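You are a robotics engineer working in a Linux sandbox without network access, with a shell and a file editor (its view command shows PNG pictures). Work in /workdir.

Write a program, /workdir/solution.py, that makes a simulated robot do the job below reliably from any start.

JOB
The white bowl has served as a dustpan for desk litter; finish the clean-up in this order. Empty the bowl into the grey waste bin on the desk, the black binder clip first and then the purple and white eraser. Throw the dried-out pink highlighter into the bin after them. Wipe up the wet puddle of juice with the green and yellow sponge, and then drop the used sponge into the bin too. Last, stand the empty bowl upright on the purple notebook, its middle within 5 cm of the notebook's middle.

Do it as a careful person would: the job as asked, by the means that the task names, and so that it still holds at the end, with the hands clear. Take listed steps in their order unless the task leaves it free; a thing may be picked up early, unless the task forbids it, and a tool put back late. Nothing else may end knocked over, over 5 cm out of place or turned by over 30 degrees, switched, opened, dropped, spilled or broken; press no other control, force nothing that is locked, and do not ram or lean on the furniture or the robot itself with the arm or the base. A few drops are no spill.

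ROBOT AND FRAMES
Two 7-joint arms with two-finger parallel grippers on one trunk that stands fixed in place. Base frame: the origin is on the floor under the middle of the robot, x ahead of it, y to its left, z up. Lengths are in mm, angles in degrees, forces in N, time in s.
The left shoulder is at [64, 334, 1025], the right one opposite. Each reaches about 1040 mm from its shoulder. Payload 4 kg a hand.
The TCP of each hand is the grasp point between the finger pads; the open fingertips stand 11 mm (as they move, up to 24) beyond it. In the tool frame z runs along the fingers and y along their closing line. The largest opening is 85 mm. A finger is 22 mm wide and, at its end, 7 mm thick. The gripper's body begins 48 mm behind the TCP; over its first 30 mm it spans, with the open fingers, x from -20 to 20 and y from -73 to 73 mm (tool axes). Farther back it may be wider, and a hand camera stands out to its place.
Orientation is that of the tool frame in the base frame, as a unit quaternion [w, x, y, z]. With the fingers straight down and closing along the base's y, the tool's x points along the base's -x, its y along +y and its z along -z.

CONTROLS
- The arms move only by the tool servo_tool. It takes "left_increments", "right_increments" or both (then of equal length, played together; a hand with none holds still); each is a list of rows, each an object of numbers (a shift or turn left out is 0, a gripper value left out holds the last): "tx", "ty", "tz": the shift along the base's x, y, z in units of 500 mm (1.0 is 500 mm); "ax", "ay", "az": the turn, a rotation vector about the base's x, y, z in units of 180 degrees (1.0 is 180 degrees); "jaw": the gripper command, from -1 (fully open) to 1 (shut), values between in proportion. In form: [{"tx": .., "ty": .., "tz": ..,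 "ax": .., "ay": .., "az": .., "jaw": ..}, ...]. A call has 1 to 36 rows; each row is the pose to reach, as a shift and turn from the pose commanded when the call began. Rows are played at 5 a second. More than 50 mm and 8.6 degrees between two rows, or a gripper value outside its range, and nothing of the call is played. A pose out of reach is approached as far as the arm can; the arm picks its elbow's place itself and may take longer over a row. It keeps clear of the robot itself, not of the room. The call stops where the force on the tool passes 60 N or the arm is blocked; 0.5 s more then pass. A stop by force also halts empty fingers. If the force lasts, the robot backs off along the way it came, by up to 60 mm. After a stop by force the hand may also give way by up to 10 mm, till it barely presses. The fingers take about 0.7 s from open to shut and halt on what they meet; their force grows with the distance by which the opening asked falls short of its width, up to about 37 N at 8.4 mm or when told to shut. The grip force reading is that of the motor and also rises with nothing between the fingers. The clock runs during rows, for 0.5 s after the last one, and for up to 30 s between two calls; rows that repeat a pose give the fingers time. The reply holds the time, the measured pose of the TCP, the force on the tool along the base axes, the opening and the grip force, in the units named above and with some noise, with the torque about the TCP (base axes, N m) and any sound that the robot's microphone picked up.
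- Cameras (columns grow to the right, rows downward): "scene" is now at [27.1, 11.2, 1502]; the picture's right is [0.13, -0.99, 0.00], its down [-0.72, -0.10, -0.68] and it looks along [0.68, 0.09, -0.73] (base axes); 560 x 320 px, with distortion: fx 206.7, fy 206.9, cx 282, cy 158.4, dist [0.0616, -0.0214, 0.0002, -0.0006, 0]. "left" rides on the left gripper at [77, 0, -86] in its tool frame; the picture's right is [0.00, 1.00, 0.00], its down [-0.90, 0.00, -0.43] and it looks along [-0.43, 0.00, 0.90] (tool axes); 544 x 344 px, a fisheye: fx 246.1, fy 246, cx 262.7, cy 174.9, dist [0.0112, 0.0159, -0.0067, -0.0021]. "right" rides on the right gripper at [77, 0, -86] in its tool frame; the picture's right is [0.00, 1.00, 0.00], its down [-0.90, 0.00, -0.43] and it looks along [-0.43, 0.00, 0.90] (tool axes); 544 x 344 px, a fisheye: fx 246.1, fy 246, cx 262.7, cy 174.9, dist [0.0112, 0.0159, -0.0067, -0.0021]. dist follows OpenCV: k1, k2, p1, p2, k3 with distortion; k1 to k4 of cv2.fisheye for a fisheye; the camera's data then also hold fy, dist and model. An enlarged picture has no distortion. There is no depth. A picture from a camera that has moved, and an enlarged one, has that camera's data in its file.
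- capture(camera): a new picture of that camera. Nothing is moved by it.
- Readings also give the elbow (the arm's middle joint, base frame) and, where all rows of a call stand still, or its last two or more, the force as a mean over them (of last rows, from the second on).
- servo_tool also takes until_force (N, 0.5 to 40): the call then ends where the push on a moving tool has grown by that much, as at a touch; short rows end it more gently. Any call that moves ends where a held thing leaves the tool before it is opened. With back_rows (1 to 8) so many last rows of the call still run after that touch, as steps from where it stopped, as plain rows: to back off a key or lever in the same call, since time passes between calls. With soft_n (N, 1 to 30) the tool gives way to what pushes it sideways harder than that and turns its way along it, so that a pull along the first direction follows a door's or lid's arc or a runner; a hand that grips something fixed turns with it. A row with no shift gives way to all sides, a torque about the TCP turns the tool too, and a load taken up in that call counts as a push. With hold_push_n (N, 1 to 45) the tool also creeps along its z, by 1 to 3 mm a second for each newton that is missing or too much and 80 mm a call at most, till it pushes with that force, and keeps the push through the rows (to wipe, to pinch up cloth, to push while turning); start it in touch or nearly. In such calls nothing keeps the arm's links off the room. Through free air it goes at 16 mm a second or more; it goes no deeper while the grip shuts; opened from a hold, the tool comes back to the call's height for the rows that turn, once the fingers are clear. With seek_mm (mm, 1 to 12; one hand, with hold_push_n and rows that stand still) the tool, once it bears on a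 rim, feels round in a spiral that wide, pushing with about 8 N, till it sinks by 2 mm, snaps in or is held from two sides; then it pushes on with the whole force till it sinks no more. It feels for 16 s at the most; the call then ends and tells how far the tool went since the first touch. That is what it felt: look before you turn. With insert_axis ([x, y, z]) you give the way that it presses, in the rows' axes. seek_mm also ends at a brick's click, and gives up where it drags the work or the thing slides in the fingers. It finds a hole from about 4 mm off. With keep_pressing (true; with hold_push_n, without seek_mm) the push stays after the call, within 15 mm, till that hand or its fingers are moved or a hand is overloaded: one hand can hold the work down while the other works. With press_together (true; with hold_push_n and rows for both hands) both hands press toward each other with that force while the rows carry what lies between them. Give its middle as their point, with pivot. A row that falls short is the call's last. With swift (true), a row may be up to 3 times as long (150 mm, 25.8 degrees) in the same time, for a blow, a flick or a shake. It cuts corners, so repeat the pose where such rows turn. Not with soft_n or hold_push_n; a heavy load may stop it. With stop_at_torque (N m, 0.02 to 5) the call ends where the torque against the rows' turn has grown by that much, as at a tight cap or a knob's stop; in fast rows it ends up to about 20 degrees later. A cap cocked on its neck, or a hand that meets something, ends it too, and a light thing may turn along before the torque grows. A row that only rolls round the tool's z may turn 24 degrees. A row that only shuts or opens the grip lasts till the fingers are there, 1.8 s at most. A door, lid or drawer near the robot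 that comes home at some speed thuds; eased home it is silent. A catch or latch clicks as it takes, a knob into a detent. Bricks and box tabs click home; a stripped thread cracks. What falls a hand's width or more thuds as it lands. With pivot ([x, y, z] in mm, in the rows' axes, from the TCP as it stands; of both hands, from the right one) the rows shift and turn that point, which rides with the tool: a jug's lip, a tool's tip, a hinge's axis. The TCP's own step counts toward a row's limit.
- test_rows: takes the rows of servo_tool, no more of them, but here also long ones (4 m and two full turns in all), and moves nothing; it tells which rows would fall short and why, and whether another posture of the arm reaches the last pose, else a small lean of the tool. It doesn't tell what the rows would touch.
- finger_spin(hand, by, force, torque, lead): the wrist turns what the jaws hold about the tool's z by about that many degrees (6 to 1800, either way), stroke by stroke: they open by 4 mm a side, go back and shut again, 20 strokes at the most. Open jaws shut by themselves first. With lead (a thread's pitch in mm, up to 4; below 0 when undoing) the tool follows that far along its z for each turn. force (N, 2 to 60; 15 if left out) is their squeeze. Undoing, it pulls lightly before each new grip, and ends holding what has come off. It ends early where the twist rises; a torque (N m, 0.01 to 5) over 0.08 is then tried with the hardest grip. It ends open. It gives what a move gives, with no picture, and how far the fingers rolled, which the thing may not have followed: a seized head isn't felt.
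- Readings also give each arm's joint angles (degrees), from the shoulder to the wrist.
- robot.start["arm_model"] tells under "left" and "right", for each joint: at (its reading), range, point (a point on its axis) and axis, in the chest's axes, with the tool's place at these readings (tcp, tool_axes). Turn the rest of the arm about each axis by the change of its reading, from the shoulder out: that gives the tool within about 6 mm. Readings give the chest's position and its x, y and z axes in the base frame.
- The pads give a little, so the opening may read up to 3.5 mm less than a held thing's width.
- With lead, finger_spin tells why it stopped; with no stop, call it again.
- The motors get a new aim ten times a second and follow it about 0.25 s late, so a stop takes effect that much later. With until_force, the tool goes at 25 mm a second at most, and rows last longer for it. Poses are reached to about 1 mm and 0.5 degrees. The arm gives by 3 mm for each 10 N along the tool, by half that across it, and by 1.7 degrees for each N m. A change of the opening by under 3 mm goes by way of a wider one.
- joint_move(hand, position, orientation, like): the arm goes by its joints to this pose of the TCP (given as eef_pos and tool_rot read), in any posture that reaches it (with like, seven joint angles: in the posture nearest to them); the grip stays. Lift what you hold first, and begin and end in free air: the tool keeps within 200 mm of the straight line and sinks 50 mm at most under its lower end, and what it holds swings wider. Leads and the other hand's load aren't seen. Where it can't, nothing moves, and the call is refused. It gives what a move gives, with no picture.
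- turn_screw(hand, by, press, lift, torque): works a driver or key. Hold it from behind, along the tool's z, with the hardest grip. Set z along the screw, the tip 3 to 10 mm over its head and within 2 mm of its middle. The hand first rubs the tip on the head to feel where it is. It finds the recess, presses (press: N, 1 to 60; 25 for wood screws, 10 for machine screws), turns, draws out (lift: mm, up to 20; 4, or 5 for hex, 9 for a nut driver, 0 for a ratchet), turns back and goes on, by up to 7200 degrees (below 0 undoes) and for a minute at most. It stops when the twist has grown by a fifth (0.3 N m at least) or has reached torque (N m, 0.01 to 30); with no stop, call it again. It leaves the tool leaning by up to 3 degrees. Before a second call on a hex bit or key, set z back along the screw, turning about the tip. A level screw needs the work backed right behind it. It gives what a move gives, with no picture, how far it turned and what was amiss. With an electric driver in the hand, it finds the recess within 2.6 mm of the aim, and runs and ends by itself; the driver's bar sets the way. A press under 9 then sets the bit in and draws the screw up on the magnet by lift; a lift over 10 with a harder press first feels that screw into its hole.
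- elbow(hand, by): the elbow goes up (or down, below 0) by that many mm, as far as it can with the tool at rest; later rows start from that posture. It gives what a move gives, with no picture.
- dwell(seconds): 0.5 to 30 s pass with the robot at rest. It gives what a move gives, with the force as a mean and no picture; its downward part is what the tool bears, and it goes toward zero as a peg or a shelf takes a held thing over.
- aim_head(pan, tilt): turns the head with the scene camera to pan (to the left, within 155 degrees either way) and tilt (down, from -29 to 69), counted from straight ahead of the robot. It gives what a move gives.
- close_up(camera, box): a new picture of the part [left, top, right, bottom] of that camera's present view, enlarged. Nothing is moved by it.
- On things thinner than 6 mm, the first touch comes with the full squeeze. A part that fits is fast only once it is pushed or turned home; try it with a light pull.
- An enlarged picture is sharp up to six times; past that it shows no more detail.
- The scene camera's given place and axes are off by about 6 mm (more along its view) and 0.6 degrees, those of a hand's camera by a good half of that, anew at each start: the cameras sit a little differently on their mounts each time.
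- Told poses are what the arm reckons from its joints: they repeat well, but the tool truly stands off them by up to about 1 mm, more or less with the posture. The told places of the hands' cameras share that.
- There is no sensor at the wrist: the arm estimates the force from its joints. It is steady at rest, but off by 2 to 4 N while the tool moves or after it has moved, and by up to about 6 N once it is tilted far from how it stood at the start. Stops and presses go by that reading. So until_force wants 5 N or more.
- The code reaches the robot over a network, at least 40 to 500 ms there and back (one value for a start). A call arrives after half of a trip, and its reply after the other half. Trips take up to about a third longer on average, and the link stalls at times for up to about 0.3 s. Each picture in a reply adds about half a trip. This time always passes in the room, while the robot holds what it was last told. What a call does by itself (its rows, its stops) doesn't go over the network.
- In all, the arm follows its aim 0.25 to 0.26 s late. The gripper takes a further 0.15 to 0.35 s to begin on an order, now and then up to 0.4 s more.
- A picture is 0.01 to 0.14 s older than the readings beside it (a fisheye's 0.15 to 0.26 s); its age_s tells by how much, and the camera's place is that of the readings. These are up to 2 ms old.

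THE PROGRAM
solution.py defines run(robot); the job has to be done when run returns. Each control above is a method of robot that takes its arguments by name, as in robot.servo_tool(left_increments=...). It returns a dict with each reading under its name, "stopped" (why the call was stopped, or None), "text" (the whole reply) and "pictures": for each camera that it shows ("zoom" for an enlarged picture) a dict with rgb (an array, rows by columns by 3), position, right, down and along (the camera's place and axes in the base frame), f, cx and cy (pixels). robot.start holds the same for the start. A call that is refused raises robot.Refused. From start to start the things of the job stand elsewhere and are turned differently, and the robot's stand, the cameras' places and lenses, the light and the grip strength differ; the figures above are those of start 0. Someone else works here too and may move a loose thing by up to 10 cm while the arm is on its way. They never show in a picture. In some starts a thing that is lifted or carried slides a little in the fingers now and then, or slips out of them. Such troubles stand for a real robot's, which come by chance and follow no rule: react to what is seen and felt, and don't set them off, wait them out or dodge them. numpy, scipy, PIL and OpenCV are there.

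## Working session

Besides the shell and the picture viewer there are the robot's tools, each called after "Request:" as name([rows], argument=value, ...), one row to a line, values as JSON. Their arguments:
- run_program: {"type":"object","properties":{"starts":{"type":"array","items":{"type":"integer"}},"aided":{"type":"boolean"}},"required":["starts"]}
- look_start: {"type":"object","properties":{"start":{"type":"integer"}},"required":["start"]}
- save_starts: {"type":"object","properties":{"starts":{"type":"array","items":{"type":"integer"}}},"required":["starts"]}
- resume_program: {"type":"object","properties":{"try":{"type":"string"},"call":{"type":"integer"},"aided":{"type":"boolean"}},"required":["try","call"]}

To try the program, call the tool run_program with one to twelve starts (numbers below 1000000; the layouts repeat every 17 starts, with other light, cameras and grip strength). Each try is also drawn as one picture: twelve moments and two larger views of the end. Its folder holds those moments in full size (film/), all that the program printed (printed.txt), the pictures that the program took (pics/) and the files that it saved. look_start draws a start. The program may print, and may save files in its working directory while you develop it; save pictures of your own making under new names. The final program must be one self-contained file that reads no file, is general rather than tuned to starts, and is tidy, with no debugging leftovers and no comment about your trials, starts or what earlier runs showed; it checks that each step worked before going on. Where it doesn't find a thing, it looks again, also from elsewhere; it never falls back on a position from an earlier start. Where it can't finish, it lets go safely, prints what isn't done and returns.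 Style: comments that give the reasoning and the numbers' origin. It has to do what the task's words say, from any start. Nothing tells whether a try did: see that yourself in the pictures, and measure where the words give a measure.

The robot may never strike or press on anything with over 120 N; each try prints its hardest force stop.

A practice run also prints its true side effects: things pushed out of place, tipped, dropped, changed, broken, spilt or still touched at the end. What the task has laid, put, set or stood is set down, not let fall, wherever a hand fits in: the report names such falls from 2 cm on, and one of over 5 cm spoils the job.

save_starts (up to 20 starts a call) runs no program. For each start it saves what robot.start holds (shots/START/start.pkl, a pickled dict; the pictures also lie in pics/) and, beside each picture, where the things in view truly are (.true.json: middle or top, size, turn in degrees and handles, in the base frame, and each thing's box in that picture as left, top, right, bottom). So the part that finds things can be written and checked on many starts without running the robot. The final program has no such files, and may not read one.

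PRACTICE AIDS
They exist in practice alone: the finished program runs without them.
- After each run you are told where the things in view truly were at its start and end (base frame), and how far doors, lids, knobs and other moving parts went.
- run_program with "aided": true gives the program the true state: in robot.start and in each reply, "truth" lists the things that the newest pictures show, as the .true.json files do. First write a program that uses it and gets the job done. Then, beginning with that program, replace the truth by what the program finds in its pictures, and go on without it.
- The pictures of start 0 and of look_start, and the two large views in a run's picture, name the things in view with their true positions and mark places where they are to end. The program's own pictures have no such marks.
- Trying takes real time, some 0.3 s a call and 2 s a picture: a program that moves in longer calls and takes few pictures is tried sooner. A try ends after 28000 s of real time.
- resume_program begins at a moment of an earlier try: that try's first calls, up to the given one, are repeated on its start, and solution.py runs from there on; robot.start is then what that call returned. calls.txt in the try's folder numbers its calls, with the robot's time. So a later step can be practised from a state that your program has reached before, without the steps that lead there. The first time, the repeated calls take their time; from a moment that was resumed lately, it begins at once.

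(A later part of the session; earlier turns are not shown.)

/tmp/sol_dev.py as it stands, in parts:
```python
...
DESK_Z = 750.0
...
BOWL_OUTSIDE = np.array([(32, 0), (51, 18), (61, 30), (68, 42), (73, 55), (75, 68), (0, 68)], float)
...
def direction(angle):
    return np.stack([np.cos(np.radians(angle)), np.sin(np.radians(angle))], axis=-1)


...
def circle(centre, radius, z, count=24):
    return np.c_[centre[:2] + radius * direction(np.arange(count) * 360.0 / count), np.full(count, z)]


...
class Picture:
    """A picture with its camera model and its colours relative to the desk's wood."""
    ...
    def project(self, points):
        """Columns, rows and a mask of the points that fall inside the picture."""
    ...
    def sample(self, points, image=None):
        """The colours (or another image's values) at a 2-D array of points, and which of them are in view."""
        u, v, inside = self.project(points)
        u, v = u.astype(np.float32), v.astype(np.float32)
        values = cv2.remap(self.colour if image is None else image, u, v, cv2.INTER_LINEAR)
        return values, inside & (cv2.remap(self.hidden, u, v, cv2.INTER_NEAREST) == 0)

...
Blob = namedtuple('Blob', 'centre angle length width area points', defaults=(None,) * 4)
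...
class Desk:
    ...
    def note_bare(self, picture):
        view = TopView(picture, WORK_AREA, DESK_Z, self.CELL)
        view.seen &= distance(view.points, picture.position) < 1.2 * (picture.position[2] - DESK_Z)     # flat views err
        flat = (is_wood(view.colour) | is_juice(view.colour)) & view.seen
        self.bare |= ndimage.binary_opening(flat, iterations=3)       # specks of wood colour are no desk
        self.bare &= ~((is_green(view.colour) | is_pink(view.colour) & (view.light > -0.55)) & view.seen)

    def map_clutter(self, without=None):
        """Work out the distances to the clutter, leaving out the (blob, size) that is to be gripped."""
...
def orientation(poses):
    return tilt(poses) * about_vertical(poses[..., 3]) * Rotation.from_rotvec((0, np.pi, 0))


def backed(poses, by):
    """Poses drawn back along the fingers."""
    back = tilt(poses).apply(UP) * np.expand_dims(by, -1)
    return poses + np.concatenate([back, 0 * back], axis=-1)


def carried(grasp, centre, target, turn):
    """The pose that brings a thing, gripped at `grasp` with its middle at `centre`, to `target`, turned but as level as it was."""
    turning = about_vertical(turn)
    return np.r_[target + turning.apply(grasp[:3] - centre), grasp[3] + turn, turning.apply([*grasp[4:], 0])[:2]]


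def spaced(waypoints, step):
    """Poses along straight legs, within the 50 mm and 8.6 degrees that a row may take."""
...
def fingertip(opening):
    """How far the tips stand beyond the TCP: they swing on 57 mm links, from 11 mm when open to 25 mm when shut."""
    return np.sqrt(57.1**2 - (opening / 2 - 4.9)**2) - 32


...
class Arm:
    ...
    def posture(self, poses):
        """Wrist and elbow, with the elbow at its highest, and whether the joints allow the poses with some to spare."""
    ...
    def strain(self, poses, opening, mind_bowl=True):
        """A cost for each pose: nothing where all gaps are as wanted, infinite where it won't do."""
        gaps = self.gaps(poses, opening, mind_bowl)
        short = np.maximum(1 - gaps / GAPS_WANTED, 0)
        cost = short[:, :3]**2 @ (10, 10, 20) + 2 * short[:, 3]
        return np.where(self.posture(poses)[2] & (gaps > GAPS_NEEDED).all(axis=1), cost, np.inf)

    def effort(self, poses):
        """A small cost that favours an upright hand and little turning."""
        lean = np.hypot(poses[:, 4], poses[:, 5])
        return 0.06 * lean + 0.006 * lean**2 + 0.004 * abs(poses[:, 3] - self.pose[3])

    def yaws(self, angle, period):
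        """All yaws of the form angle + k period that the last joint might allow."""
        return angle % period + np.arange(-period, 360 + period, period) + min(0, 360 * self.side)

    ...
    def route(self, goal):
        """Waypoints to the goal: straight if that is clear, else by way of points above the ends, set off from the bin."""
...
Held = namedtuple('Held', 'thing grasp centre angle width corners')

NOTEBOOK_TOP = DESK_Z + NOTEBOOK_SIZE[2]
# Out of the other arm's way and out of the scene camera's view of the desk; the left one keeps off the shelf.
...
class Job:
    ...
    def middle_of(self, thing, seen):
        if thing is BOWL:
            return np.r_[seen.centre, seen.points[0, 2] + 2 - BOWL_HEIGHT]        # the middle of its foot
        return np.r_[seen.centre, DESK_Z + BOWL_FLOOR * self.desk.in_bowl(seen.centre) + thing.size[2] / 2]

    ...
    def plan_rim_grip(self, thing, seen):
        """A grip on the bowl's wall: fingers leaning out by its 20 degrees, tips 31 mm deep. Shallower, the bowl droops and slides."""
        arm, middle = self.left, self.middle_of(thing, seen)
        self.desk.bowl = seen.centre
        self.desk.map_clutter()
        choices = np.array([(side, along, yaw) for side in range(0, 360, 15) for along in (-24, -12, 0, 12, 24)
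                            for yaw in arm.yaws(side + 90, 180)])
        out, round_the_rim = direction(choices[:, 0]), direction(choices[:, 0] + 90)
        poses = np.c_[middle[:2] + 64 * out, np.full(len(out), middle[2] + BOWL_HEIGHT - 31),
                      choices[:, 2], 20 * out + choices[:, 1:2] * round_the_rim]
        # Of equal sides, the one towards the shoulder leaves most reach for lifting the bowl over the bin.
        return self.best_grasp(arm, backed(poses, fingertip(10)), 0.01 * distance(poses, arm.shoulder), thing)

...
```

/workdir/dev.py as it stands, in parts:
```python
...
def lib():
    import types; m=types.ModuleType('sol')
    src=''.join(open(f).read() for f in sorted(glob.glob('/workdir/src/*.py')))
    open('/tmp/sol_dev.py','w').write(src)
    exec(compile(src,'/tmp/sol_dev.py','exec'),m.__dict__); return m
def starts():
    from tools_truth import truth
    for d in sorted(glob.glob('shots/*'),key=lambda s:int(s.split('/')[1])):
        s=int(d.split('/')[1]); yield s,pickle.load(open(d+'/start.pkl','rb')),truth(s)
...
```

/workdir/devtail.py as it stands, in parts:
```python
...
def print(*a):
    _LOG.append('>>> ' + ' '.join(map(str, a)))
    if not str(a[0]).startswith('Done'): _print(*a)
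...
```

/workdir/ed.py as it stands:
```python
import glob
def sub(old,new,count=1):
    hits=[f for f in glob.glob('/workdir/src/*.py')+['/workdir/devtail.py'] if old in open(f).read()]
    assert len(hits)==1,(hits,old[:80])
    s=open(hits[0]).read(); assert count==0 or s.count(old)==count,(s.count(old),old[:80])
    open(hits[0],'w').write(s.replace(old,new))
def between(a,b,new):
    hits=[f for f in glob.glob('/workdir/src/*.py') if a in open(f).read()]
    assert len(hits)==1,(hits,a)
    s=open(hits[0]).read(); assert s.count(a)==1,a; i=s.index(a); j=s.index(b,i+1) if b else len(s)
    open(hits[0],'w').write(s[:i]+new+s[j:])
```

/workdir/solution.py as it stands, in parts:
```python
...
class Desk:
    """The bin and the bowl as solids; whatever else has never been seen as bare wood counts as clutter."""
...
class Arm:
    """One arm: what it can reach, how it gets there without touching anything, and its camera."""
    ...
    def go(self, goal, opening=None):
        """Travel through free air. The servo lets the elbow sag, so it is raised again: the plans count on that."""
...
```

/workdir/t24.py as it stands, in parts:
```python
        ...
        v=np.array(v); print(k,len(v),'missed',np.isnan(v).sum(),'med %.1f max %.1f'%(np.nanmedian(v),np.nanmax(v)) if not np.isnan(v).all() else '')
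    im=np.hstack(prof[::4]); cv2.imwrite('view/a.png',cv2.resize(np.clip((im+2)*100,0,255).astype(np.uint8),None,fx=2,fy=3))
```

```bash
cd /workdir && cat t8.py dev.py
```

```text
from dev import *
import time,types
S=lib(); S.SIDES=(-90,-45,0,45,90); np.set_printoptions(precision=0,suppress=True,linewidth=220)
def f(a): return None if a is None else ' '.join('%.0f'%x for x in a)
for s,st,T in starts():
    if s>16: break
    J=S.Job(types.SimpleNamespace(start=st)); d=J.desk
    d.bin=np.array(T['waste bin']['centre'][:2]); d.bowl=np.array(T['cereal bowl']['centre'][:2])
    for c in('left','right','scene'): d.note_bare(S.Picture(st['pictures'][c]))
    o=f'{s} pose {f(J.left.pose[3:])} {f(J.right.pose[3:])}'
    J.right.pose[3]=-180
    t=T['binder clip']; clip=S.Blob(np.array(t['centre'][:2])-15*S.direction(t['yaw']+90),t['yaw']+90)
    t=T.get('highlighter'); hl=S.Blob(np.array(t['centre'][:2]),t['yaw'])
    sp=S.find_sponge(S.Picture(st['pictures']['right']),S.WORK_AREA,lambda p:True)
    er=S.Blob(d.bowl+3,clip.angle+90)
    bw=S.Blob(d.bowl,0.,points=np.array([[0,0,816.]]))
    print(o)
    for th,b in((S.CLIP,clip),(S.ERASER,er),(S.HIGHLIGHTER,hl),(S.SPONGE,sp),(S.BOWL,bw)):
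        if b is None: continue
        t0=time.time(); arm=J.left if th is S.BOWL else J.right
        g=(J.plan_rim_grip if th is S.BOWL else J.plan_pinch)(th,b)
        if g is None: print('   ',th.name,None); continue
        gaps=np.min([arm.gaps(S.backed(g,k)[None],th.opening,th is not S.BOWL)[0] for k in(0,30,65,100)],axis=0)
        if th in (S.ERASER,) and gaps[2]>20: continue
        print('   ',th.name[:6],f(np.r_[g[:2]-b.centre,g[2:]]),'| gaps',f(gaps),'%.1fs'%(time.time()-t0))
import glob,pickle,json,numpy as np,cv2
def lib():
    import types; m=types.ModuleType('sol')
    src=''.join(open(f).read() for f in sorted(glob.glob('/workdir/src/*.py')))
    open('/tmp/sol_dev.py','w').write(src)
    exec(compile(src,'/tmp/sol_dev.py','exec'),m.__dict__); return m
def starts():
    from tools_truth import truth
    for d in sorted(glob.glob('shots/*'),key=lambda s:int(s.split('/')[1])):
        s=int(d.split('/')[1]); yield s,pickle.load(open(d+'/start.pkl','rb')),truth(s)
def collected():
    for f in sorted(glob.glob('runs/007_*/data.pkl')):
        yield f.split('/')[1][9:],[e for e in pickle.load(open(f,'rb')) if e[0]!='log']
```

```bash
cd /workdir && cat > /tmp/x.py <<'EOF'
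from ed import *
between('''        """A grip on the bowl's wall: fingers''','''        # Of equal sides''','''        """A deep grip on the bowl's wall, with the fingers leaning out as the wall does there.

        The curved wall then hooks between pads and links; a grip at the rim alone lets a sliding bowl tip out.
        """
        arm, middle = self.left, self.middle_of(thing, seen)
        self.desk.bowl = seen.centre
        self.desk.map_clutter()
        radius, height, lean = WALL_GRIP
        choices = np.array([(side, along, yaw) for side in range(0, 360, 15) for along in (-24, -12, 0, 12, 24)
                            for yaw in arm.yaws(side + 90, 180)])
        out, round_the_rim = direction(choices[:, 0]), direction(choices[:, 0] + 90)
        poses = np.c_[middle[:2] + radius * out, np.full(len(out), middle[2] + height),
                      choices[:, 2], lean * out + choices[:, 1:2] * round_the_rim]
''')
sub('''NOTEBOOK_TOP = DESK_Z''','''WALL_GRIP = (50.5, 19.5, 32)       # the fingertips' radius and height on the bowl's wall, and its lean over the pads' 38 mm
NOTEBOOK_TOP = DESK_Z''')
EOF
PYTHONPATH=. python3 /tmp/x.py; cat > t27.py <<'EOF'
from dev import *
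import time,types,sys
S=lib(); np.set_printoptions(precision=0,suppress=True,linewidth=220)
if len(sys.argv)>1: S.WALL_GRIP=tuple(map(float,sys.argv[1:4]))
def f(a): return None if a is None else ' '.join('%.0f'%x for x in a)
for s,st,T in starts():
    if s>16: break
    J=S.Job(types.SimpleNamespace(start=st)); d=J.desk; arm=J.left
    d.bin=np.array(T['waste bin']['centre'][:2]); d.bowl=np.array(T['cereal bowl']['centre'][:2]); nb=np.array(T['notebook']['centre'][:2])
    for c in('left','right','scene'): d.note_bare(S.Picture(st['pictures'][c]))
    arm.pose=np.r_[d.bowl,1078,120,0,0]
    bw=S.Blob(d.bowl,0.,points=np.array([[0,0,816.]]))
    g=J.plan_rim_grip(S.BOWL,bw)
    if g is None: print(s,'no grasp'); continue
    gaps=np.min([arm.gaps(S.backed(g,k)[None],36,False)[0] for k in(0,30,65,100)],axis=0)
    middle=J.middle_of(S.BOWL,bw)
    corners = np.vstack([S.circle(middle, r, middle[2] + h, 12) for r, h in S.BOWL_OUTSIDE[[0, 2, 5]]])
    arm.held=held=S.Held(S.BOWL,g,middle,0,15,S.orientation(g).inv().apply(corners-g[:3])); arm.pose=g+(0,0,60,0,0,0); arm.opening=15
    bowl=d.bowl; d.bowl=None
    poses = np.array([S.carried(held.grasp, held.centre, np.r_[nb, S.NOTEBOOK_TOP], turn) for turn in range(-240, 241, 15)])
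    d.clutter_distance[:]=100
    cost = (np.max([arm.strain(poses + (0, 0, up, 0, 0, 0), held.thing.opening) for up in (0, 50, 120)], axis=0)+ arm.effort(poses) + 0.04 * poses[:, 0])
    p=poses[cost.argmin()]
    r=arm.route(p+(0,0,50,0,0,0)); way=S.spaced([arm.pose,*r],20)
    print(s,'bowl',f(bowl),'bin',f(d.bin),'nb',f(nb),'| g',f(np.r_[g[:2]-bowl,g[3:]]),'gaps',f(gaps[[0,2,3]]),'| put',f(np.r_[p[:2]-nb,p[3:]]),'n',np.isfinite(cost).sum(),'| route',len(r),'gaps',f(arm.gaps(way,40).min(axis=0)[[0,2]]),'bad',(~arm.posture(way)[2]).sum(),'/',len(way),'minx %.0f'%way[:,0].min())
EOF
python3 t27.py; python3 t27.py 64 37 20
```

```text
0 bowl 494 -128 bin 525 100 nb 550 412 | g -62 17 75 -31 8 gaps 8 76 52 | put -45 -45 135 -23 -23 n 2 | route 3 gaps 63 25 bad 0 / 60 minx 432
1 bowl 495 -359 bin 524 52 nb 542 472 | g -55 32 60 -28 16 gaps 8 138 119 | put -45 -45 135 -23 -23 n 7 | route 3 gaps 63 65 bad 0 / 68 minx 440
2 bowl 462 -239 bin 525 50 nb 517 408 | g -55 32 60 -28 16 gaps 8 116 119 | put -45 -45 135 -23 -23 n 5 | route 3 gaps 63 63 bad 0 / 59 minx 407
3 bowl 418 -139 bin 422 141 nb 461 463 | g -62 17 75 -31 8 gaps 8 109 115 | put 45 -45 225 23 -23 n 8 | route 3 gaps 63 43 bad 0 / 59 minx 356
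4 bowl 575 -120 bin 575 150 nb 525 410 | g -62 17 75 -31 8 gaps 8 99 89 | put 55 -32 240 28 -16 n 1 | route 3 gaps 63 23 bad 0 / 60 minx 513
5 bowl 464 -143 bin 520 89 nb 483 407 | g -62 17 75 -31 8 gaps 8 95 40 | put 45 45 315 23 23 n 6 | route 3 gaps 63 23 bad 0 / 65 minx 402
6 bowl 600 -146 bin 537 136 nb 581 415 | g -62 17 75 -31 8 gaps 8 82 99 | put 17 -62 -165 8 -31 n 0 | route 3 gaps 63 -21 bad 40 / 67 minx 538
7 bowl 508 -136 bin 525 100 nb 564 368 | g -62 17 75 -31 8 gaps 8 75 82 | put 45 -45 225 23 -23 n 1 | route 3 gaps 63 36 bad 0 / 57 minx 446
8 bowl 459 -175 bin 480 91 nb 600 489 | g -62 17 75 -31 8 gaps 8 104 113 | put -45 -45 135 -23 -23 n 5 | route 3 gaps 63 51 bad 0 / 62 minx 397
9 bowl 530 -65 bin 496 183 nb 470 455 | g -64 0 90 -32 0 gaps 8 93 12 | put 32 55 330 16 28 n 6 | route 3 gaps 63 17 bad 0 / 64 minx 466
10 bowl 544 -160 bin 525 126 nb 574 396 | g -62 17 75 -31 8 gaps 8 106 116 | put 17 -62 -165 8 -31 n 0 | route 3 gaps 63 -22 bad 39 / 67 minx 482
11 bowl 525 -120 bin 525 150 nb 636 517 | g -62 17 75 -31 8 gaps 8 99 12 | put -45 -45 135 -23 -23 n 3 | route 3 gaps 63 37 bad 0 / 60 minx 463
12 bowl 518 -193 bin 487 81 nb 607 408 | g -62 17 75 -31 8 gaps 8 90 104 | put 17 -62 195 8 -31 n 2 | route 3 gaps 63 32 bad 0 / 58 minx 456
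13 bowl 575 -170 bin 537 154 nb 590 475 | g -62 17 75 -31 8 gaps 8 116 30 | put 32 -55 210 16 -28 n 2 | route 3 gaps 63 32 bad 0 / 65 minx 513
14 bowl 526 -140 bin 575 100 nb 636 465 | g -62 17 75 -31 8 gaps 8 96 110 | put -45 -45 135 -23 -23 n 1 | route 3 gaps 63 38 bad 0 / 58 minx 464
15 bowl 531 -124 bin 489 120 nb 549 450 | g -62 17 75 -31 8 gaps 8 58 43 | put 32 -55 210 16 -28 n 3 | route 3 gaps 63 37 bad 0 / 56 minx 469
16 bowl 554 -142 bin 540 149 nb 529 426 | g -62 17 75 -31 8 gaps 8 112 110 | put 55 -32 240 28 -16 n 1 | route 3 gaps 63 40 bad 0 / 57 minx 492
0 bowl 494 -128 bin 525 100 nb 550 412 | g -63 36 60 -17 10 gaps 30 42 76 | put -51 -51 135 -14 -14 n 6 | route 3 gaps 63 28 bad 0 / 56 minx 431
1 bowl 495 -359 bin 524 52 nb 542 472 | g -51 51 45 -14 14 gaps 30 104 125 | put -36 -63 150 -10 -17 n 8 | route 3 gaps 63 43 bad 0 / 64 minx 444
2 bowl 462 -239 bin 525 50 nb 517 408 | g -63 36 60 -17 10 gaps 30 104 114 | put -51 -51 135 -14 -14 n 12 | route 3 gaps 63 47 bad 0 / 57 minx 399
3 bowl 418 -139 bin 422 141 nb 461 463 | g -63 36 60 -17 10 gaps 30 59 87 | put 36 -63 210 10 -17 n 7 | route 3 gaps 63 30 bad 0 / 57 minx 342
4 bowl 575 -120 bin 575 150 nb 525 410 | g -70 19 75 -19 5 gaps 30 92 82 | put 51 51 315 14 14 n 6 | route 3 gaps 63 12 bad 0 / 62 minx 505
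5 bowl 464 -143 bin 520 89 nb 483 407 | g -63 36 60 -17 10 gaps 30 62 69 | put -51 -51 135 -14 -14 n 8 | route 3 gaps 63 44 bad 0 / 52 minx 401
6 bowl 600 -146 bin 537 136 nb 581 415 | g -70 19 75 -19 5 gaps 30 67 99 | put 51 -51 225 14 -14 n 3 | route 3 gaps 63 35 bad 0 / 54 minx 530
7 bowl 508 -136 bin 525 100 nb 564 368 | g -63 36 60 -17 10 gaps 30 38 70 | put 51 -51 225 14 -14 n 3 | route 3 gaps 63 33 bad 0 / 56 minx 445
8 bowl 459 -175 bin 480 91 nb 600 489 | g -63 36 60 -17 10 gaps 30 61 88 | put -51 -51 135 -14 -14 n 7 | route 3 gaps 63 47 bad 0 / 58 minx 396
9 bowl 530 -65 bin 496 183 nb 470 455 | g -70 19 75 -19 5 gaps 30 57 20 | put 51 51 315 14 14 n 6 | route 3 gaps 63 14 bad 0 / 61 minx 460
10 bowl 544 -160 bin 525 126 nb 574 396 | g -63 36 60 -17 10 gaps 30 50 90 | put 51 -51 225 14 -14 n 2 | route 3 gaps 63 35 bad 0 / 55 minx 481
11 bowl 525 -120 bin 525 150 nb 636 517 | g -63 36 60 -17 10 gaps 30 50 23 | put -73 0 90 -20 -0 n 7 | route 3 gaps 63 52 bad 0 / 59 minx 462
12 bowl 518 -193 bin 487 81 nb 607 408 | g -63 36 60 -17 10 gaps 30 34 74 | put -51 -51 135 -14 -14 n 7 | route 3 gaps 63 41 bad 0 / 55 minx 455
13 bowl 575 -170 bin 537 154 nb 590 475 | g -63 36 60 -17 10 gaps 30 71 23 | put -51 -51 135 -14 -14 n 4 | route 3 gaps 63 31 bad 0 / 59 minx 512
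14 bowl 526 -140 bin 575 100 nb 636 465 | g -63 36 60 -17 10 gaps 30 63 83 | put -51 -51 135 -14 -14 n 6 | route 3 gaps 63 47 bad 0 / 55 minx 463
15 bowl 531 -124 bin 489 120 nb 549 450 | g -70 19 75 -19 5 gaps 30 49 69 | put -51 -51 135 -14 -14 n 8 | route 3 gaps 63 36 bad 0 / 54 minx 461
16 bowl 554 -142 bin 540 149 nb 529 426 | g -63 36 60 -17 10 gaps 30 56 85 | put 63 -36 240 17 -10 n 7 | route 3 gaps 63 30 bad 0 / 59 minx 491
```

```bash
cd /workdir && cat > t28.py <<'EOF'
from dev import *
import time,types,sys
S=lib(); np.set_printoptions(precision=0,suppress=True,linewidth=220)
radius,height,lean=map(float,sys.argv[1:4])
for s,st,T in starts():
    if s>16: break
    if s not in (4,6,7,10,14,16): continue
    J=S.Job(types.SimpleNamespace(start=st)); d=J.desk; arm=J.left
    d.bin=np.array(T['waste bin']['centre'][:2]); nb=np.array(T['notebook']['centre'][:2])
    print(s,'bin',d.bin,'nb',nb)
    for along in (-24,-12,0,12,24):
      for flip in (90,-90):
        o=''
        for side in range(0,360,15):
            out=S.direction(side); 
            ps=np.array([S.backed(np.r_[nb+radius*out,763+height,side+flip+k,lean*out+along*S.direction(side+90)],S.fingertip(10)) for k in(-360,0,360)])
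            c='.'
            for p in ps:
                P=np.array([p+(0,0,u,0,0,0) for u in(0,50,120)])
                w,e,ok=arm.posture(P); g=arm.gaps(P,36)
                if ok.all(): c='#' if g[:,2].min()>25 else 'o' if g[:,2].min()>7 else 'b'; break
                st_=np.linalg.norm(w-arm.shoulder,axis=1)
                c='c' if st_.min()<300 else 'f' if st_.max()>710 else 't'
            o+=c
        print('   ',f'{along:4d}{flip:4d}',o)
EOF
python3 t28.py 50.5 19.5 32; python3 -c "
import json,glob
for s in (6,10):
  for f in glob.glob(f'shots/{s}/pics/*scene*.true.json'):
    for t in json.load(open(f))['things'] if isinstance(json.load(open(f)),dict) else json.load(open(f)): print(s,t.get('name'),t.get('centre'),t.get('size'))
"
```

```text
4 bin [575. 150.] nb [525. 410.]
     -24  90 tffffft######cccc#bbbbbb
     -24 -90 tffffftttttttccccbbbbbbb
     -12  90 tffft#######cccc#bbbbbbb
     -12 -90 tffft##tttttccccbbbbbbbo
       0  90 fftt#######ccccttbbbbbbt
       0 -90 fftt#####ttccccbbbbbbbot
      12  90 fft#######cccctttttbbtff
      12 -90 fft#######ccccobbbbbbtff
      24  90 ff#######ccccttttttttfff
      24 -90 ff#######ccccobbbbbttfff
6 bin [537. 136.] nb [581. 415.]
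     -24  90 ffffffft######cc#bbbbbbf
     -24 -90 ffffffftttttttccobbbbbbf
     -12  90 ffffff#######tctbbbbbbtf
     -12 -90 ffffffttttttttctbbbbbbtf
       0  90 fffff#######ttttttbbbtff
       0 -90 fffff###tttttttbbbbbbtff
      12  90 ffff#######cctttttttffff
      12 -90 ffff######tccobbbbbbffff
      24  90 fff#######cctttttttfffff
      24 -90 fff#######cc#bbbbbbfffff
7 bin [525. 100.] nb [564. 368.]
     -24  90 fffffft######ccccbbbbbbf
     -24 -90 fffffftttttttccccbbbbbbf
     -12  90 fffff#######ccc#bbbbbbof
     -12 -90 fffff#ttttttcccbbbbbbbof
       0  90 ffff#######tccttttbbboff
       0 -90 ffff####ttttccbbbbbbboff
      12  90 fff#######cccttttttbtfff
      12 -90 fff#######cccobbbbbbtfff
      24  90 fft######ccccttttttfffff
      24 -90 fft######ccccbbbbbbfffff
10 bin [525. 126.] nb [574. 396.]
     -24  90 fffffff######ccccbbbbbbf
     -24 -90 fffffffttttttccccbbbbbbf
     -12  90 ffffft#######cctbbbbbbtf
     -12 -90 fffffttttttttccbbbbbbbtf
       0  90 ffff########ccttttbbbtff
       0 -90 ffff####ttttccbbbbbbbtff
      12  90 fff########ccttttttbtfff
      12 -90 fff#######tccobbbbbbtfff
      24  90 fff######ccccttttttfffff
      24 -90 fff######ccccbbbbbbfffff
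14 bin [575. 100.] nb [636. 465.]
     -24  90 fffffffff#####ttt#bbbbff
     -24 -90 ffffffffftttttttt#bbbbff
     -12  90 fffffff######tttttbbbfff
     -12 -90 fffffffttttttttt#bbbbfff
       0  90 ffffff######ttttttttffff
       0 -90 ffffff#tttttttt#bbbbffff
      12  90 fffff######ttttttttfffff
      12 -90 fffff####ttttt#bbbbfffff
      24  90 ffff######ttttttttffffff
      24 -90 ffff######tt##bbbbffffff
16 bin [540. 149.] nb [529. 426.]
     -24  90 tffffft######cccccbbbbbb
     -24 -90 tffffftttttttcccccbbbbbb
     -12  90 fffft#######cccc#bbbbbb#
     -12 -90 fffft##tttttccccbbbbbbb#
       0  90 ffft#######cccctttbbbbot
       0 -90 ffft#####ttccccbbbbbbb#t
      12  90 fft#######cccctttttbbtff
      12 -90 fft#######ccccobbbbbotff
      24  90 fft######ccccttttttttfff
      24 -90 fft######ccccobbbbbbtfff
6 binder clip [596.0, -149.0, 766.0] [32.0, 53.0, 17.0]
6 waste bin [537.0, 136.0, 885.0] [240.0, 240.0, 270.0]
6 eraser [595.0, -135.0, 770.0] [62.0, 22.0, 12.0]
6 highlighter [454.0, -185.0, 758.0] [122.0, 17.0, 17.0]
6 sponge [485.0, -526.0, 766.0] None
6 cereal bowl [600.0, -146.0, 784.0] [150.0, 148.0, 68.0]
6 notebook [581.0, 415.0, 756.0] [155.0, 210.0, 13.0]
10 binder clip [543.0, -155.0, 766.0] [32.0, 53.0, 17.0]
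10 waste bin [525.0, 126.0, 885.0] [240.0, 240.0, 270.0]
10 eraser [556.0, -158.0, 770.0] [62.0, 22.0, 12.0]
10 highlighter [690.0, -130.0, 758.0] [122.0, 17.0, 17.0]
10 sponge [528.0, -465.0, 766.0] None
10 cereal bowl [544.0, -160.0, 784.0] [150.0, 148.0, 68.0]
10 notebook [574.0, 396.0, 756.0] [155.0, 210.0, 13.0]
```

Request:
look_start(start=6)

```text
clock: 0.0
left_eef_pos: [372.6, 50.9, 1210.7]
left_tool_rot: [0.0, 0.001, 1.0, 0.0]
left_contact_force: [0.0, 0.0, 0.0]
left_torque: [0.0, 0.0, 0.0]
left_gripper_width: 85.1
left_finger_force: 0.1
left_joint angles: [43.6, 16.3, 3.2, 56.8, -1.0, 107.0, 139.3]
left_elbow: [149.1, 251.9, 1429.1]
right_eef_pos: [359.5, -286.8, 1211.1]
right_tool_rot: [0.0, 0.0, 1.0, 0.0]
right_contact_force: [0.0, 0.0, 0.0]
right_torque: [0.0, 0.0, 0.0]
right_gripper_width: 85.1
right_finger_force: 0.1
right_joint angles: [-60.3, 21.8, -103.0, 75.1, 22.5, 108.6, 143.8]
right_elbow: [123.0, -467.0, 1418.1]
chest position: [0.2, 0.2, 1024.8]
chest axes: [[1.0, 0.0, 0.0], [0.0, 1.0, 0.0], [0.0, 0.0, 1.0]]
head pan, tilt: [-3.1, 56.4]
pictures: runs/031_start6/pics/000_scene.png, runs/031_start6/pics/000_right.png, runs/031_start6/pics/000_left.png
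```

View /workdir/runs/031_start6/pics/000_scene.png

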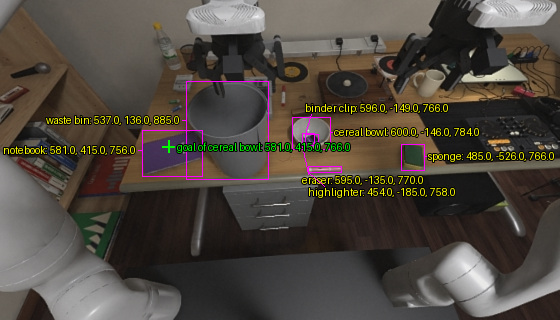

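```bash
cd /workdir && python3 - <<'EOF'
from dev import *
S=lib()
from PIL import Image
ims=[]
for s,st,T in starts():
    if s not in (3,4,6,8,10,14): continue
    P=S.Picture(st['pictures']['scene']); rgb=st['pictures']['scene']['rgb']
    xs=np.arange(1100,200,-2.); ys=np.arange(1100,-100,-2.)
    pts=np.stack([*np.meshgrid(xs,ys,indexing='ij'),np.full((len(xs),len(ys)),750.)],-1)
    c,seen=P.sample(pts,rgb.astype(np.float32)); c=np.clip(c*1.4,0,255).astype(np.uint8).copy(); c[~seen]=0
    for x in range(300,1100,100): cv2.line(c,(0,(1100-x)//2),(8,(1100-x)//2),(255,255,0)); cv2.putText(c,str(x),(10,(1100-x)//2+4),0,0.4,(255,255,0))
    for y in range(0,1100,100): cv2.line(c,((1100-y)//2,440),((1100-y)//2,450),(255,255,0)); cv2.putText(c,str(y),((1100-y)//2-12,436),0,0.4,(255,255,0))
    cv2.putText(c,str(s),(570,20),0,0.6,(0,255,255))
    ims.append(c)
Image.fromarray(np.vstack([np.hstack(ims[:3]),np.hstack(ims[3:])])).save('view/a.png')
EOF
```

```text
(no output)
```

View /workdir/view/a.png

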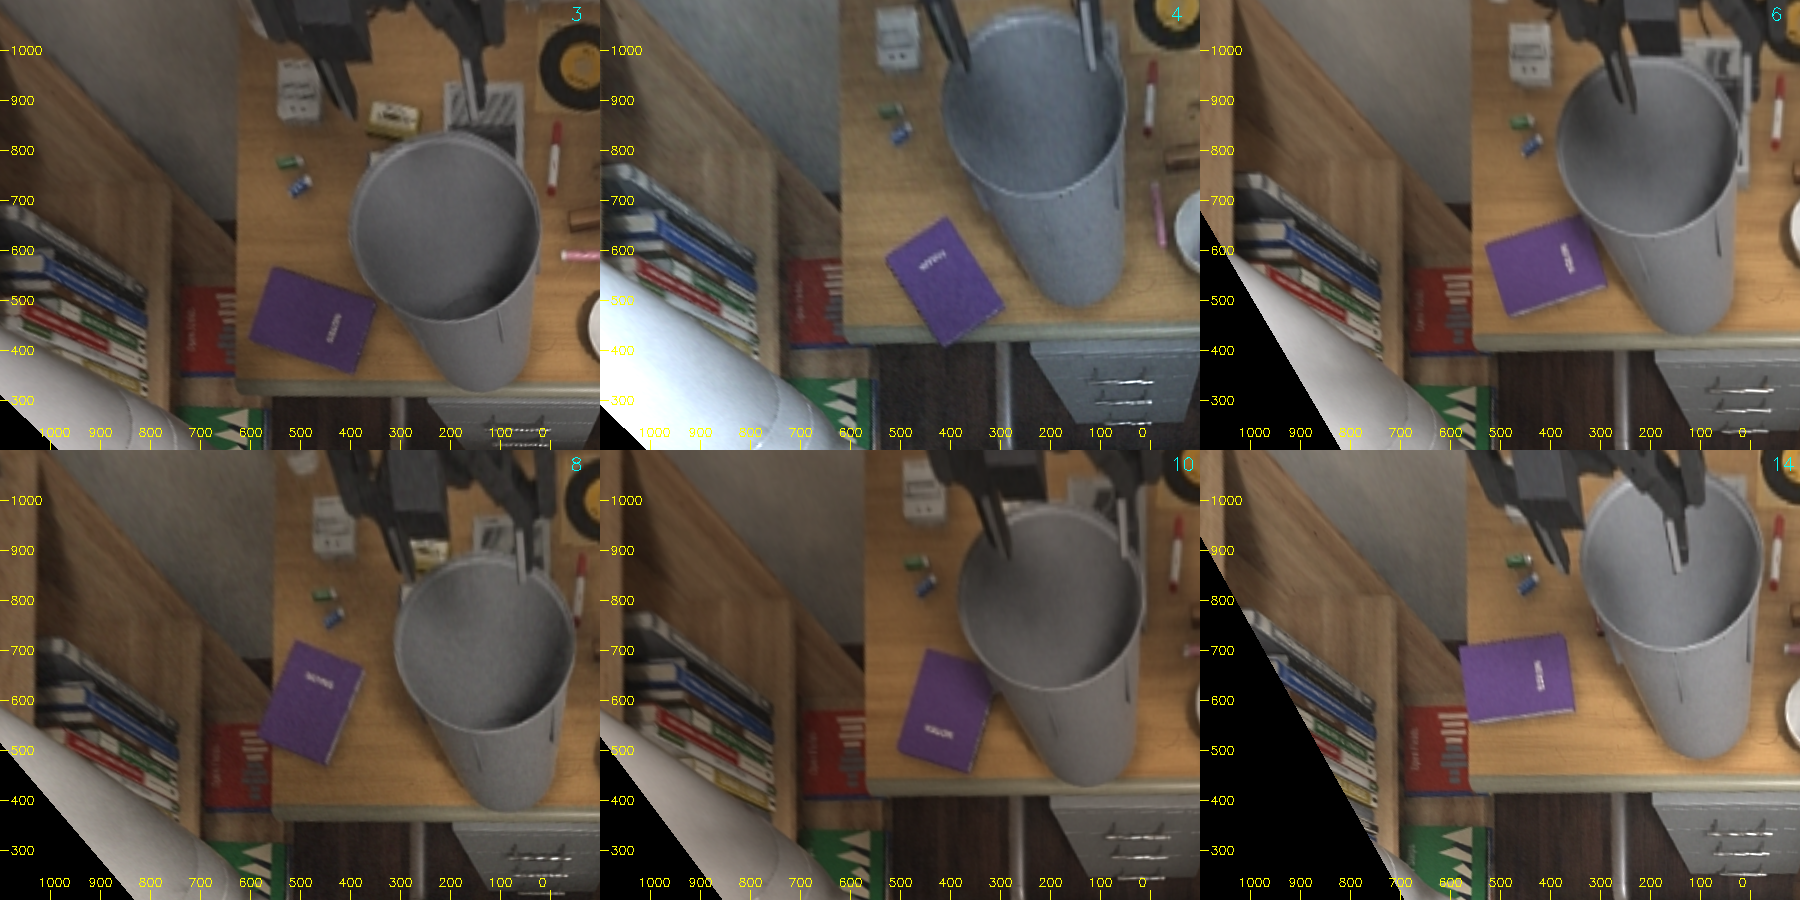

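```bash
cd /workdir && cat src/*.py > solution.py; cat >> solution.py <<'EOF'

def run(robot):
    import pickle
    desk = Desk(); desk.bin = np.array([480., 91]); arm = Arm(robot, 'left', desk)
    P = []
    robot.aim_head(pan=45, tilt=30); P.append(robot.capture(camera='scene')['pictures']['scene'])
    for p in ((420, 400, 1170, 90, 0, -30), (620, 400, 1170, 90, 0, -30)):
        arm.go(np.array(p, float)); P.append(robot.capture(camera='left')['pictures']['left'])
    pickle.dump(P, open('p.pkl', 'wb'))
EOF
```

```text
(no output)
```

Request:
run_program(starts=[8])

```text
start 8: the program ran to its end; ended at 8 s after 6 calls; force stops 0; side effects: sponge was laid on the spill, not wiped over it; picture: runs/032_start8/film.png
truly, at the start (base frame, mm): binder clip middle [464.0, -175.0, 766.0], turned 177.0 degrees; waste bin middle [480.0, 91.0, 885.0], turned 82.0 degrees; eraser middle [459.0, -187.0, 770.0], turned 176.0 degrees; highlighter middle [623.0, -183.0, 758.0], turned -73.0 degrees; sponge middle [453.0, -423.0, 766.0]; cereal bowl middle [459.0, -175.0, 784.0], turned 88.0 degrees; notebook middle [600.0, 489.0, 756.0], turned -112.0 degrees
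truly, at the end (base frame, mm): binder clip middle [464.0, -175.0, 766.0], turned 177.0 degrees; waste bin middle [480.0, 91.0, 885.0], turned 82.0 degrees; eraser middle [459.0, -187.0, 770.0], turned 176.0 degrees; highlighter middle [623.0, -183.0, 758.0], turned -73.0 degrees; sponge middle [453.0, -423.0, 766.0]; cereal bowl middle [459.0, -175.0, 784.0], turned 88.0 degrees; notebook middle [600.0, 489.0, 756.0], turned -112.0 degrees; rechargeable battery middle [771.0, 441.0, 757.0], turned -50.0 degrees; cassette middle [710.0, 260.0, 756.0], turned -82.0 degrees
```

```bash
cd /workdir && python3 - <<'EOF'
import pickle,numpy as np,cv2
from PIL import Image
P=pickle.load(open('runs/032_start8/p.pkl','rb'))
W=Image.new('RGB',(1120,1376//2*2+0))
W=Image.new('RGB',(2*1088,688+640))
W.paste(Image.fromarray(P[1]['rgb']).resize((1088,688),Image.LANCZOS),(0,0));W.paste(Image.fromarray(P[2]['rgb']).resize((1088,688),Image.LANCZOS),(1088,0))
W.paste(Image.fromarray(P[0]['rgb']).resize((1120,640),Image.LANCZOS),(0,688))
W.point(lambda v:min(255,v*1.4)).save('view/a.png')
EOF
cat src/10_picture.py
```

```text
# ---------------------------------------------------------------- pictures

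def camera_frame(data, mount_error):
    """A camera's true place and axes, given its shift (mm) and turn (degrees) on its mount, in its own axes."""
    axes = np.column_stack([data[key] for key in ('right', 'down', 'along')])
    return data['position'] + axes @ mount_error[:3], axes @ Rotation.from_rotvec(mount_error[3:], degrees=True).as_matrix()


def relative_colour(rgb):
    """Channels: log(red/green), log(green/blue) and log brightness, each minus the wood's value.

    Ratios do not change in shadows, and the wood takes out the exposure and the colour cast,
    which differ from camera to camera. Wood is the commonest bright colour near (0.29, 0.43);
    the warmest light takes the white of wall and bowl only to about (0.15, 0.2).
    """
    logs = np.log(cv2.GaussianBlur(rgb.astype(np.float32), (0, 0), 0.8) + 4)
    colour = np.dstack([logs[..., 0] - logs[..., 1], logs[..., 1] - logs[..., 2], logs.mean(axis=2)])
    pixels = colour[::2, ::2].reshape(-1, 3)
    weights = np.exp(2 * pixels[:, 2] - (((pixels[:, :2] - (0.29, 0.43)) / (0.1, 0.11))**2).sum(axis=1) / 2)
    counts, reds, yellows = np.histogram2d(*pixels[:, :2].T, bins=(50, 30), range=((0.05, 0.55), (0.18, 0.78)), weights=weights)
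    i, j = np.unravel_index(ndimage.gaussian_filter(counts, 1.5).argmax(), counts.shape)
    wood = pixels[(abs(pixels[:, 0] - reds[i] - 0.005) < 0.04) & (abs(pixels[:, 1] - yellows[j] - 0.01) < 0.07)]
    return colour - (np.median(wood, axis=0) if len(wood) else 0)


class Picture:
    """A picture with its camera model and its colours relative to the desk's wood."""

    def __init__(self, data, mount_error=np.zeros(6)):
        self.data = data
        self.colour = relative_colour(data['rgb'])
        self.hidden = np.zeros(data['rgb'].shape[:2], np.uint8)
        self.calibrate(mount_error)

    def calibrate(self, mount_error):
        self.position, self.axes = camera_frame(self.data, mount_error)

    def project(self, points):
        """Columns, rows and a mask of the points that fall inside the picture."""
        x, y, z = np.moveaxis((points - self.position) @ self.axes, -1, 0)
        k = self.data['dist']
        if self.data.get('model') == 'fisheye':
            r = np.hypot(x, y) + 1e-9
            t = np.arctan2(r, z)
            scale = t * (1 + t**2 * (k[0] + t**2 * (k[1] + t**2 * (k[2] + t**2 * k[3])))) / r
            a, b, inside = x * scale, y * scale, t < 1.04       # the image circle ends at about 60 degrees
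        else:
            least = 0.58 * np.hypot(x, y) + 1e-9                # past 60 degrees the polynomial folds back
            a, b, inside = x / np.maximum(z, least), y / np.maximum(z, least), z > least
            r2 = a * a + b * b
            scale = 1 + r2 * (k[0] + r2 * (k[1] + r2 * k[4]))
            a, b = (a * scale + 2 * k[2] * a * b + k[3] * (r2 + 2 * a * a),
                    b * scale + 2 * k[3] * a * b + k[2] * (r2 + 2 * b * b))
        u, v = self.data['f'] * a + self.data['cx'], self.data['fy'] * b + self.data['cy']
        rows, columns = self.hidden.shape
        return u, v, inside & (u >= 0) & (v >= 0) & (u <= columns - 1) & (v <= rows - 1)

    def hide(self, points):
        """Leave out the part of the picture that a body with these corners covers."""
        outline = cv2.convexHull(np.column_stack(self.project(points)[:2]).astype(np.int32))
        cv2.fillConvexPoly(self.hidden, outline, 1)
        cv2.polylines(self.hidden, [outline], True, 1, thickness=15)

    def sample(self, points, image=None):
        """The colours (or another image's values) at a 2-D array of points, and which of them are in view."""
        u, v, inside = self.project(points)
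        u, v = u.astype(np.float32), v.astype(np.float32)
        values = cv2.remap(self.colour if image is None else image, u, v, cv2.INTER_LINEAR)
        return values, inside & (cv2.remap(self.hidden, u, v, cv2.INTER_NEAREST) == 0)

    def onto(self, points, z):
        """Where the lines of sight through these points meet the height z."""
        rays = points - self.position
        return self.position + rays * ((z - self.position[2]) / rays[..., 2])[..., None]

    def corrected(self, points, mount_error):
        """Where points measured in this picture would lie, at their height, if the camera had that error."""
        eye, axes = camera_frame(self.data, mount_error)
        rays = (points - self.position) @ self.axes @ axes.T
        return eye[:2] + rays[:, :2] * (points[:, 2:] - eye[2]) / rays[:, 2:]


Blob = namedtuple('Blob', 'centre angle length width area points', defaults=(None,) * 4)


class TopView:
    """A picture redrawn on a level plane, where things of that height have their true shape and size."""

    def __init__(self, picture, box, z, step):
        self.step = step
        x, y = np.meshgrid(np.arange(box[0], box[1], step), np.arange(box[2], box[3], step), indexing='ij')
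        self.points = np.dstack([x, y, np.full(x.shape, float(z))])
        self.colour, self.seen = picture.sample(self.points)
        self.red, self.yellow, self.light = np.moveaxis(self.colour, -1, 0)

    def disc(self, radius):
        size = 2 * max(1, round(radius / self.step)) + 1
        return cv2.getStructuringElement(cv2.MORPH_ELLIPSE, (size, size))

    def grown(self, mask, by):
        return cv2.dilate(mask.astype(np.uint8), self.disc(by)) > 0

    def blobs(self, mask, bridge, trim, least_area):
        """Connected patches, after bridging gaps (print, glints) and trimming off thin parts (wires, noise)."""
        mask = cv2.medianBlur((mask & self.seen).astype(np.uint8), 3)
        mask = cv2.morphologyEx(mask, cv2.MORPH_CLOSE, self.disc(bridge))
        mask = cv2.morphologyEx(mask, cv2.MORPH_OPEN, self.disc(trim))
        count, labels, stats, _ = cv2.connectedComponentsWithStats(mask)
        return [blob_of(self.points[labels == label][:, :2], self.step) for label in range(1, count)
                if stats[label, cv2.CC_STAT_AREA] * self.step**2 >= least_area]


def blob_of(points, step):
    centre, (a, b), angle = cv2.minAreaRect(points.astype(np.float32))
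    return Blob(np.array(centre), angle if a >= b else angle + 90, max(a, b) + step, min(a, b) + step,
                len(points) * step**2, points)
```

View /workdir/view/a.png

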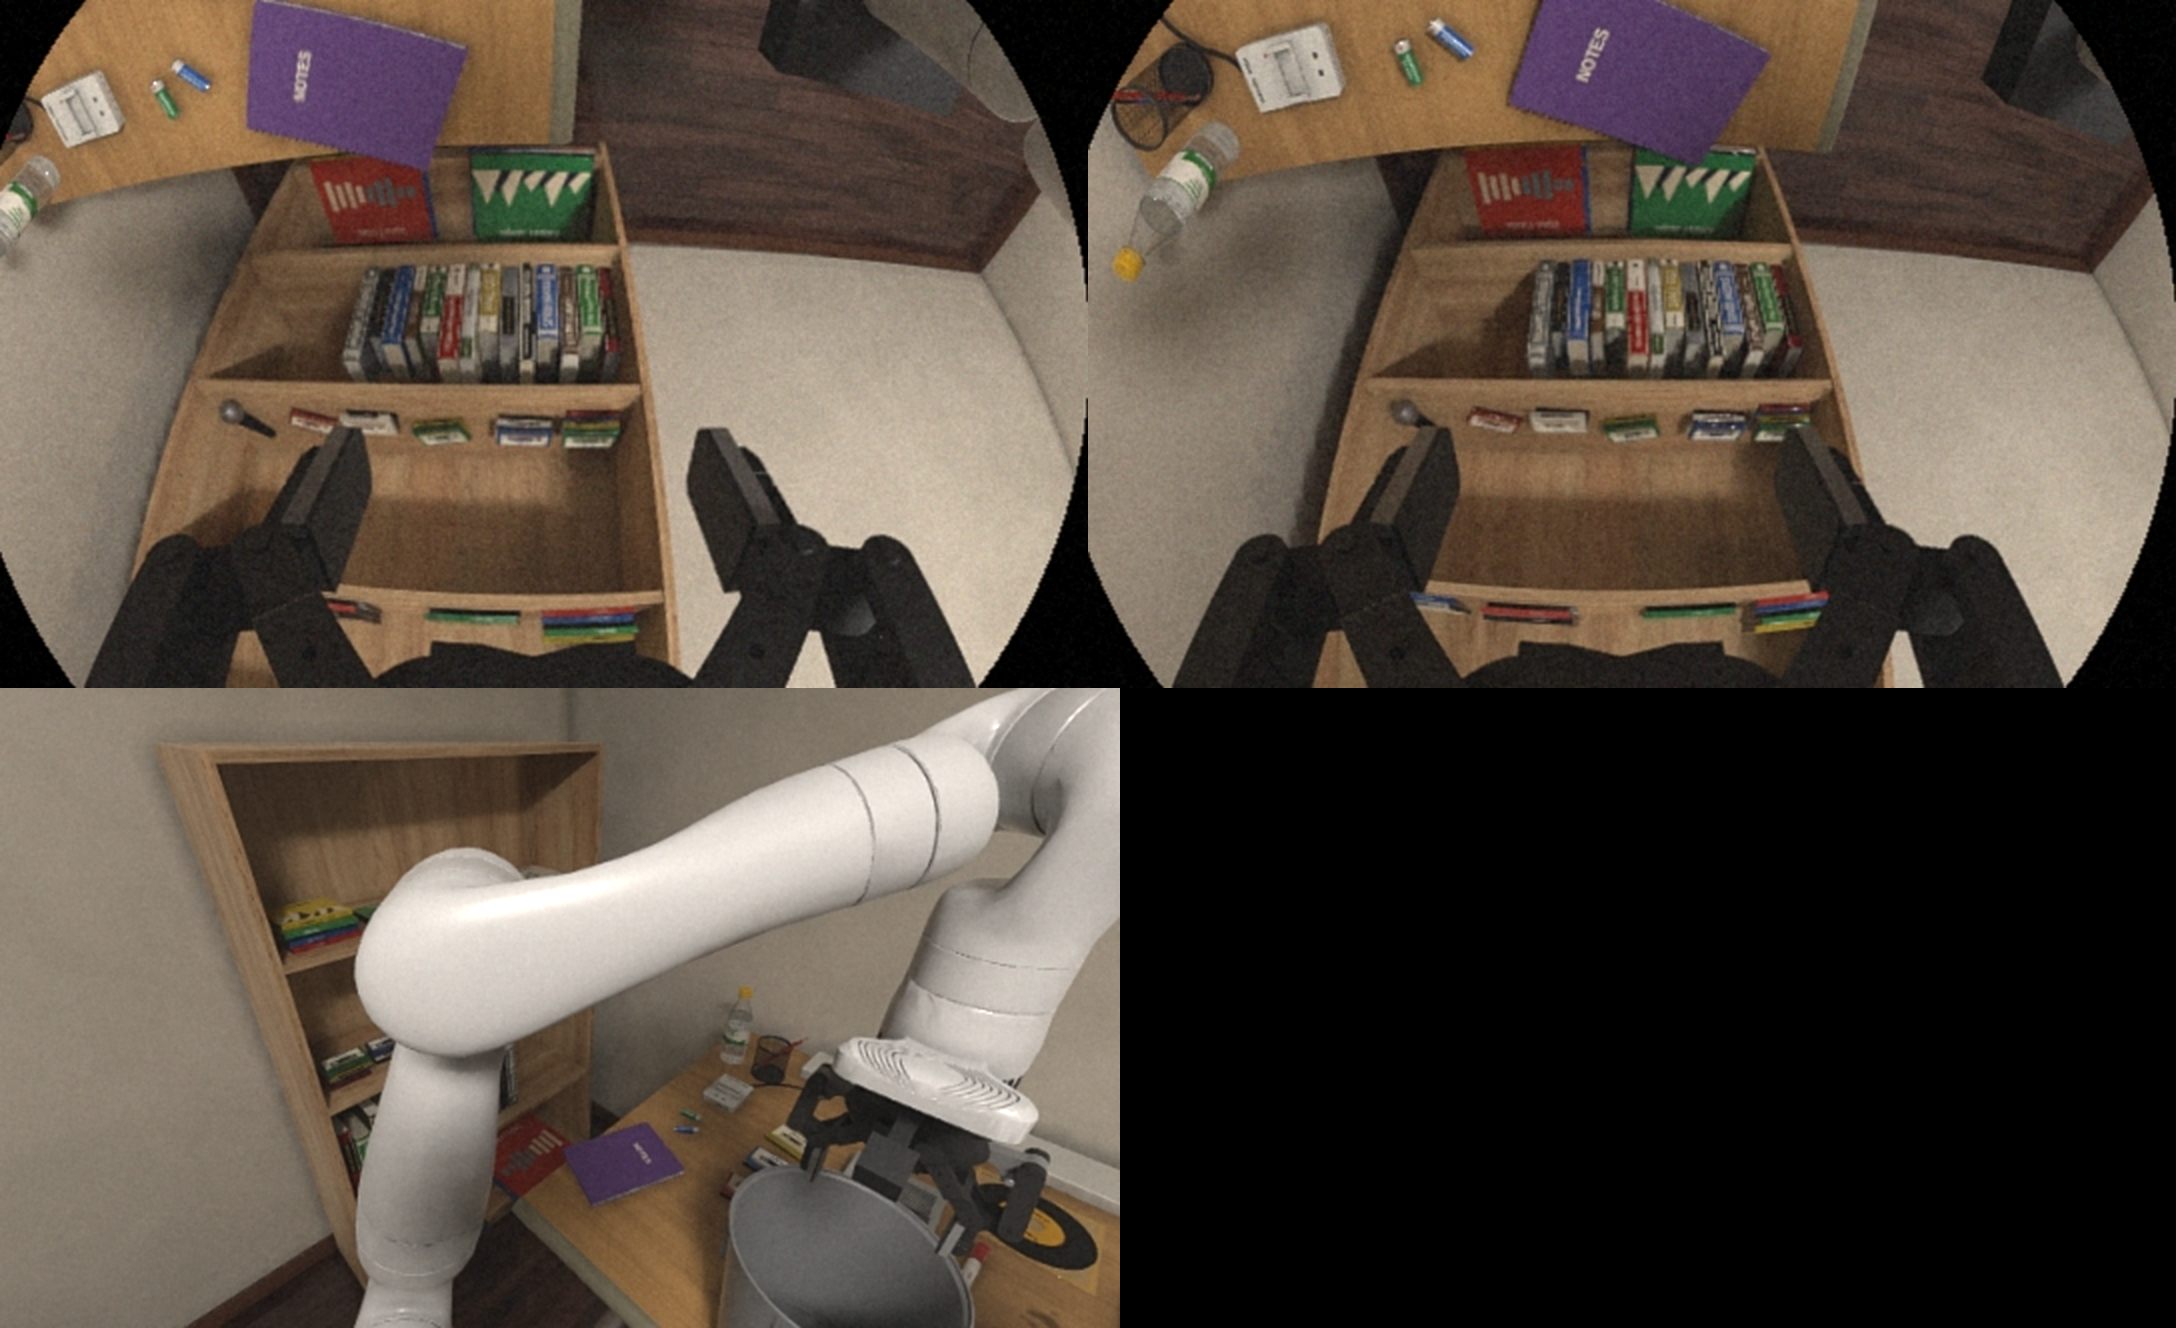

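```bash
cd /workdir && python3 - <<'EOF'
from dev import *
from scipy import optimize
S=lib(); P=[S.Picture(p) for p in pickle.load(open('runs/032_start8/p.pkl','rb'))]
for a,b in (((640,388),(1832-1088,384)),((197,383),(1366-1088,383)),((627,248),(1798-1088,246)),((552,143),(1818-1088,150))):
    r=optimize.least_squares(lambda X:np.r_[np.array(P[1].project(X)[:2])-np.array(a)/2,np.array(P[2].project(X)[:2])-np.array(b)/2],[500,900,700])
    print(r.x.round(),r.fun.round(1))
EOF
```

```text
[ 221. 1015.  784.] [-0.   0.3 -0.  -0.4]
[1085. 1030.  777.] [-0.   0.2  0.  -0.2]
[ 193. 1039.  407.] [ 0.  -0.3 -0.   0.3]
[392. 568. 746.] [ 0.  -0.2 -0.   0.2]
```

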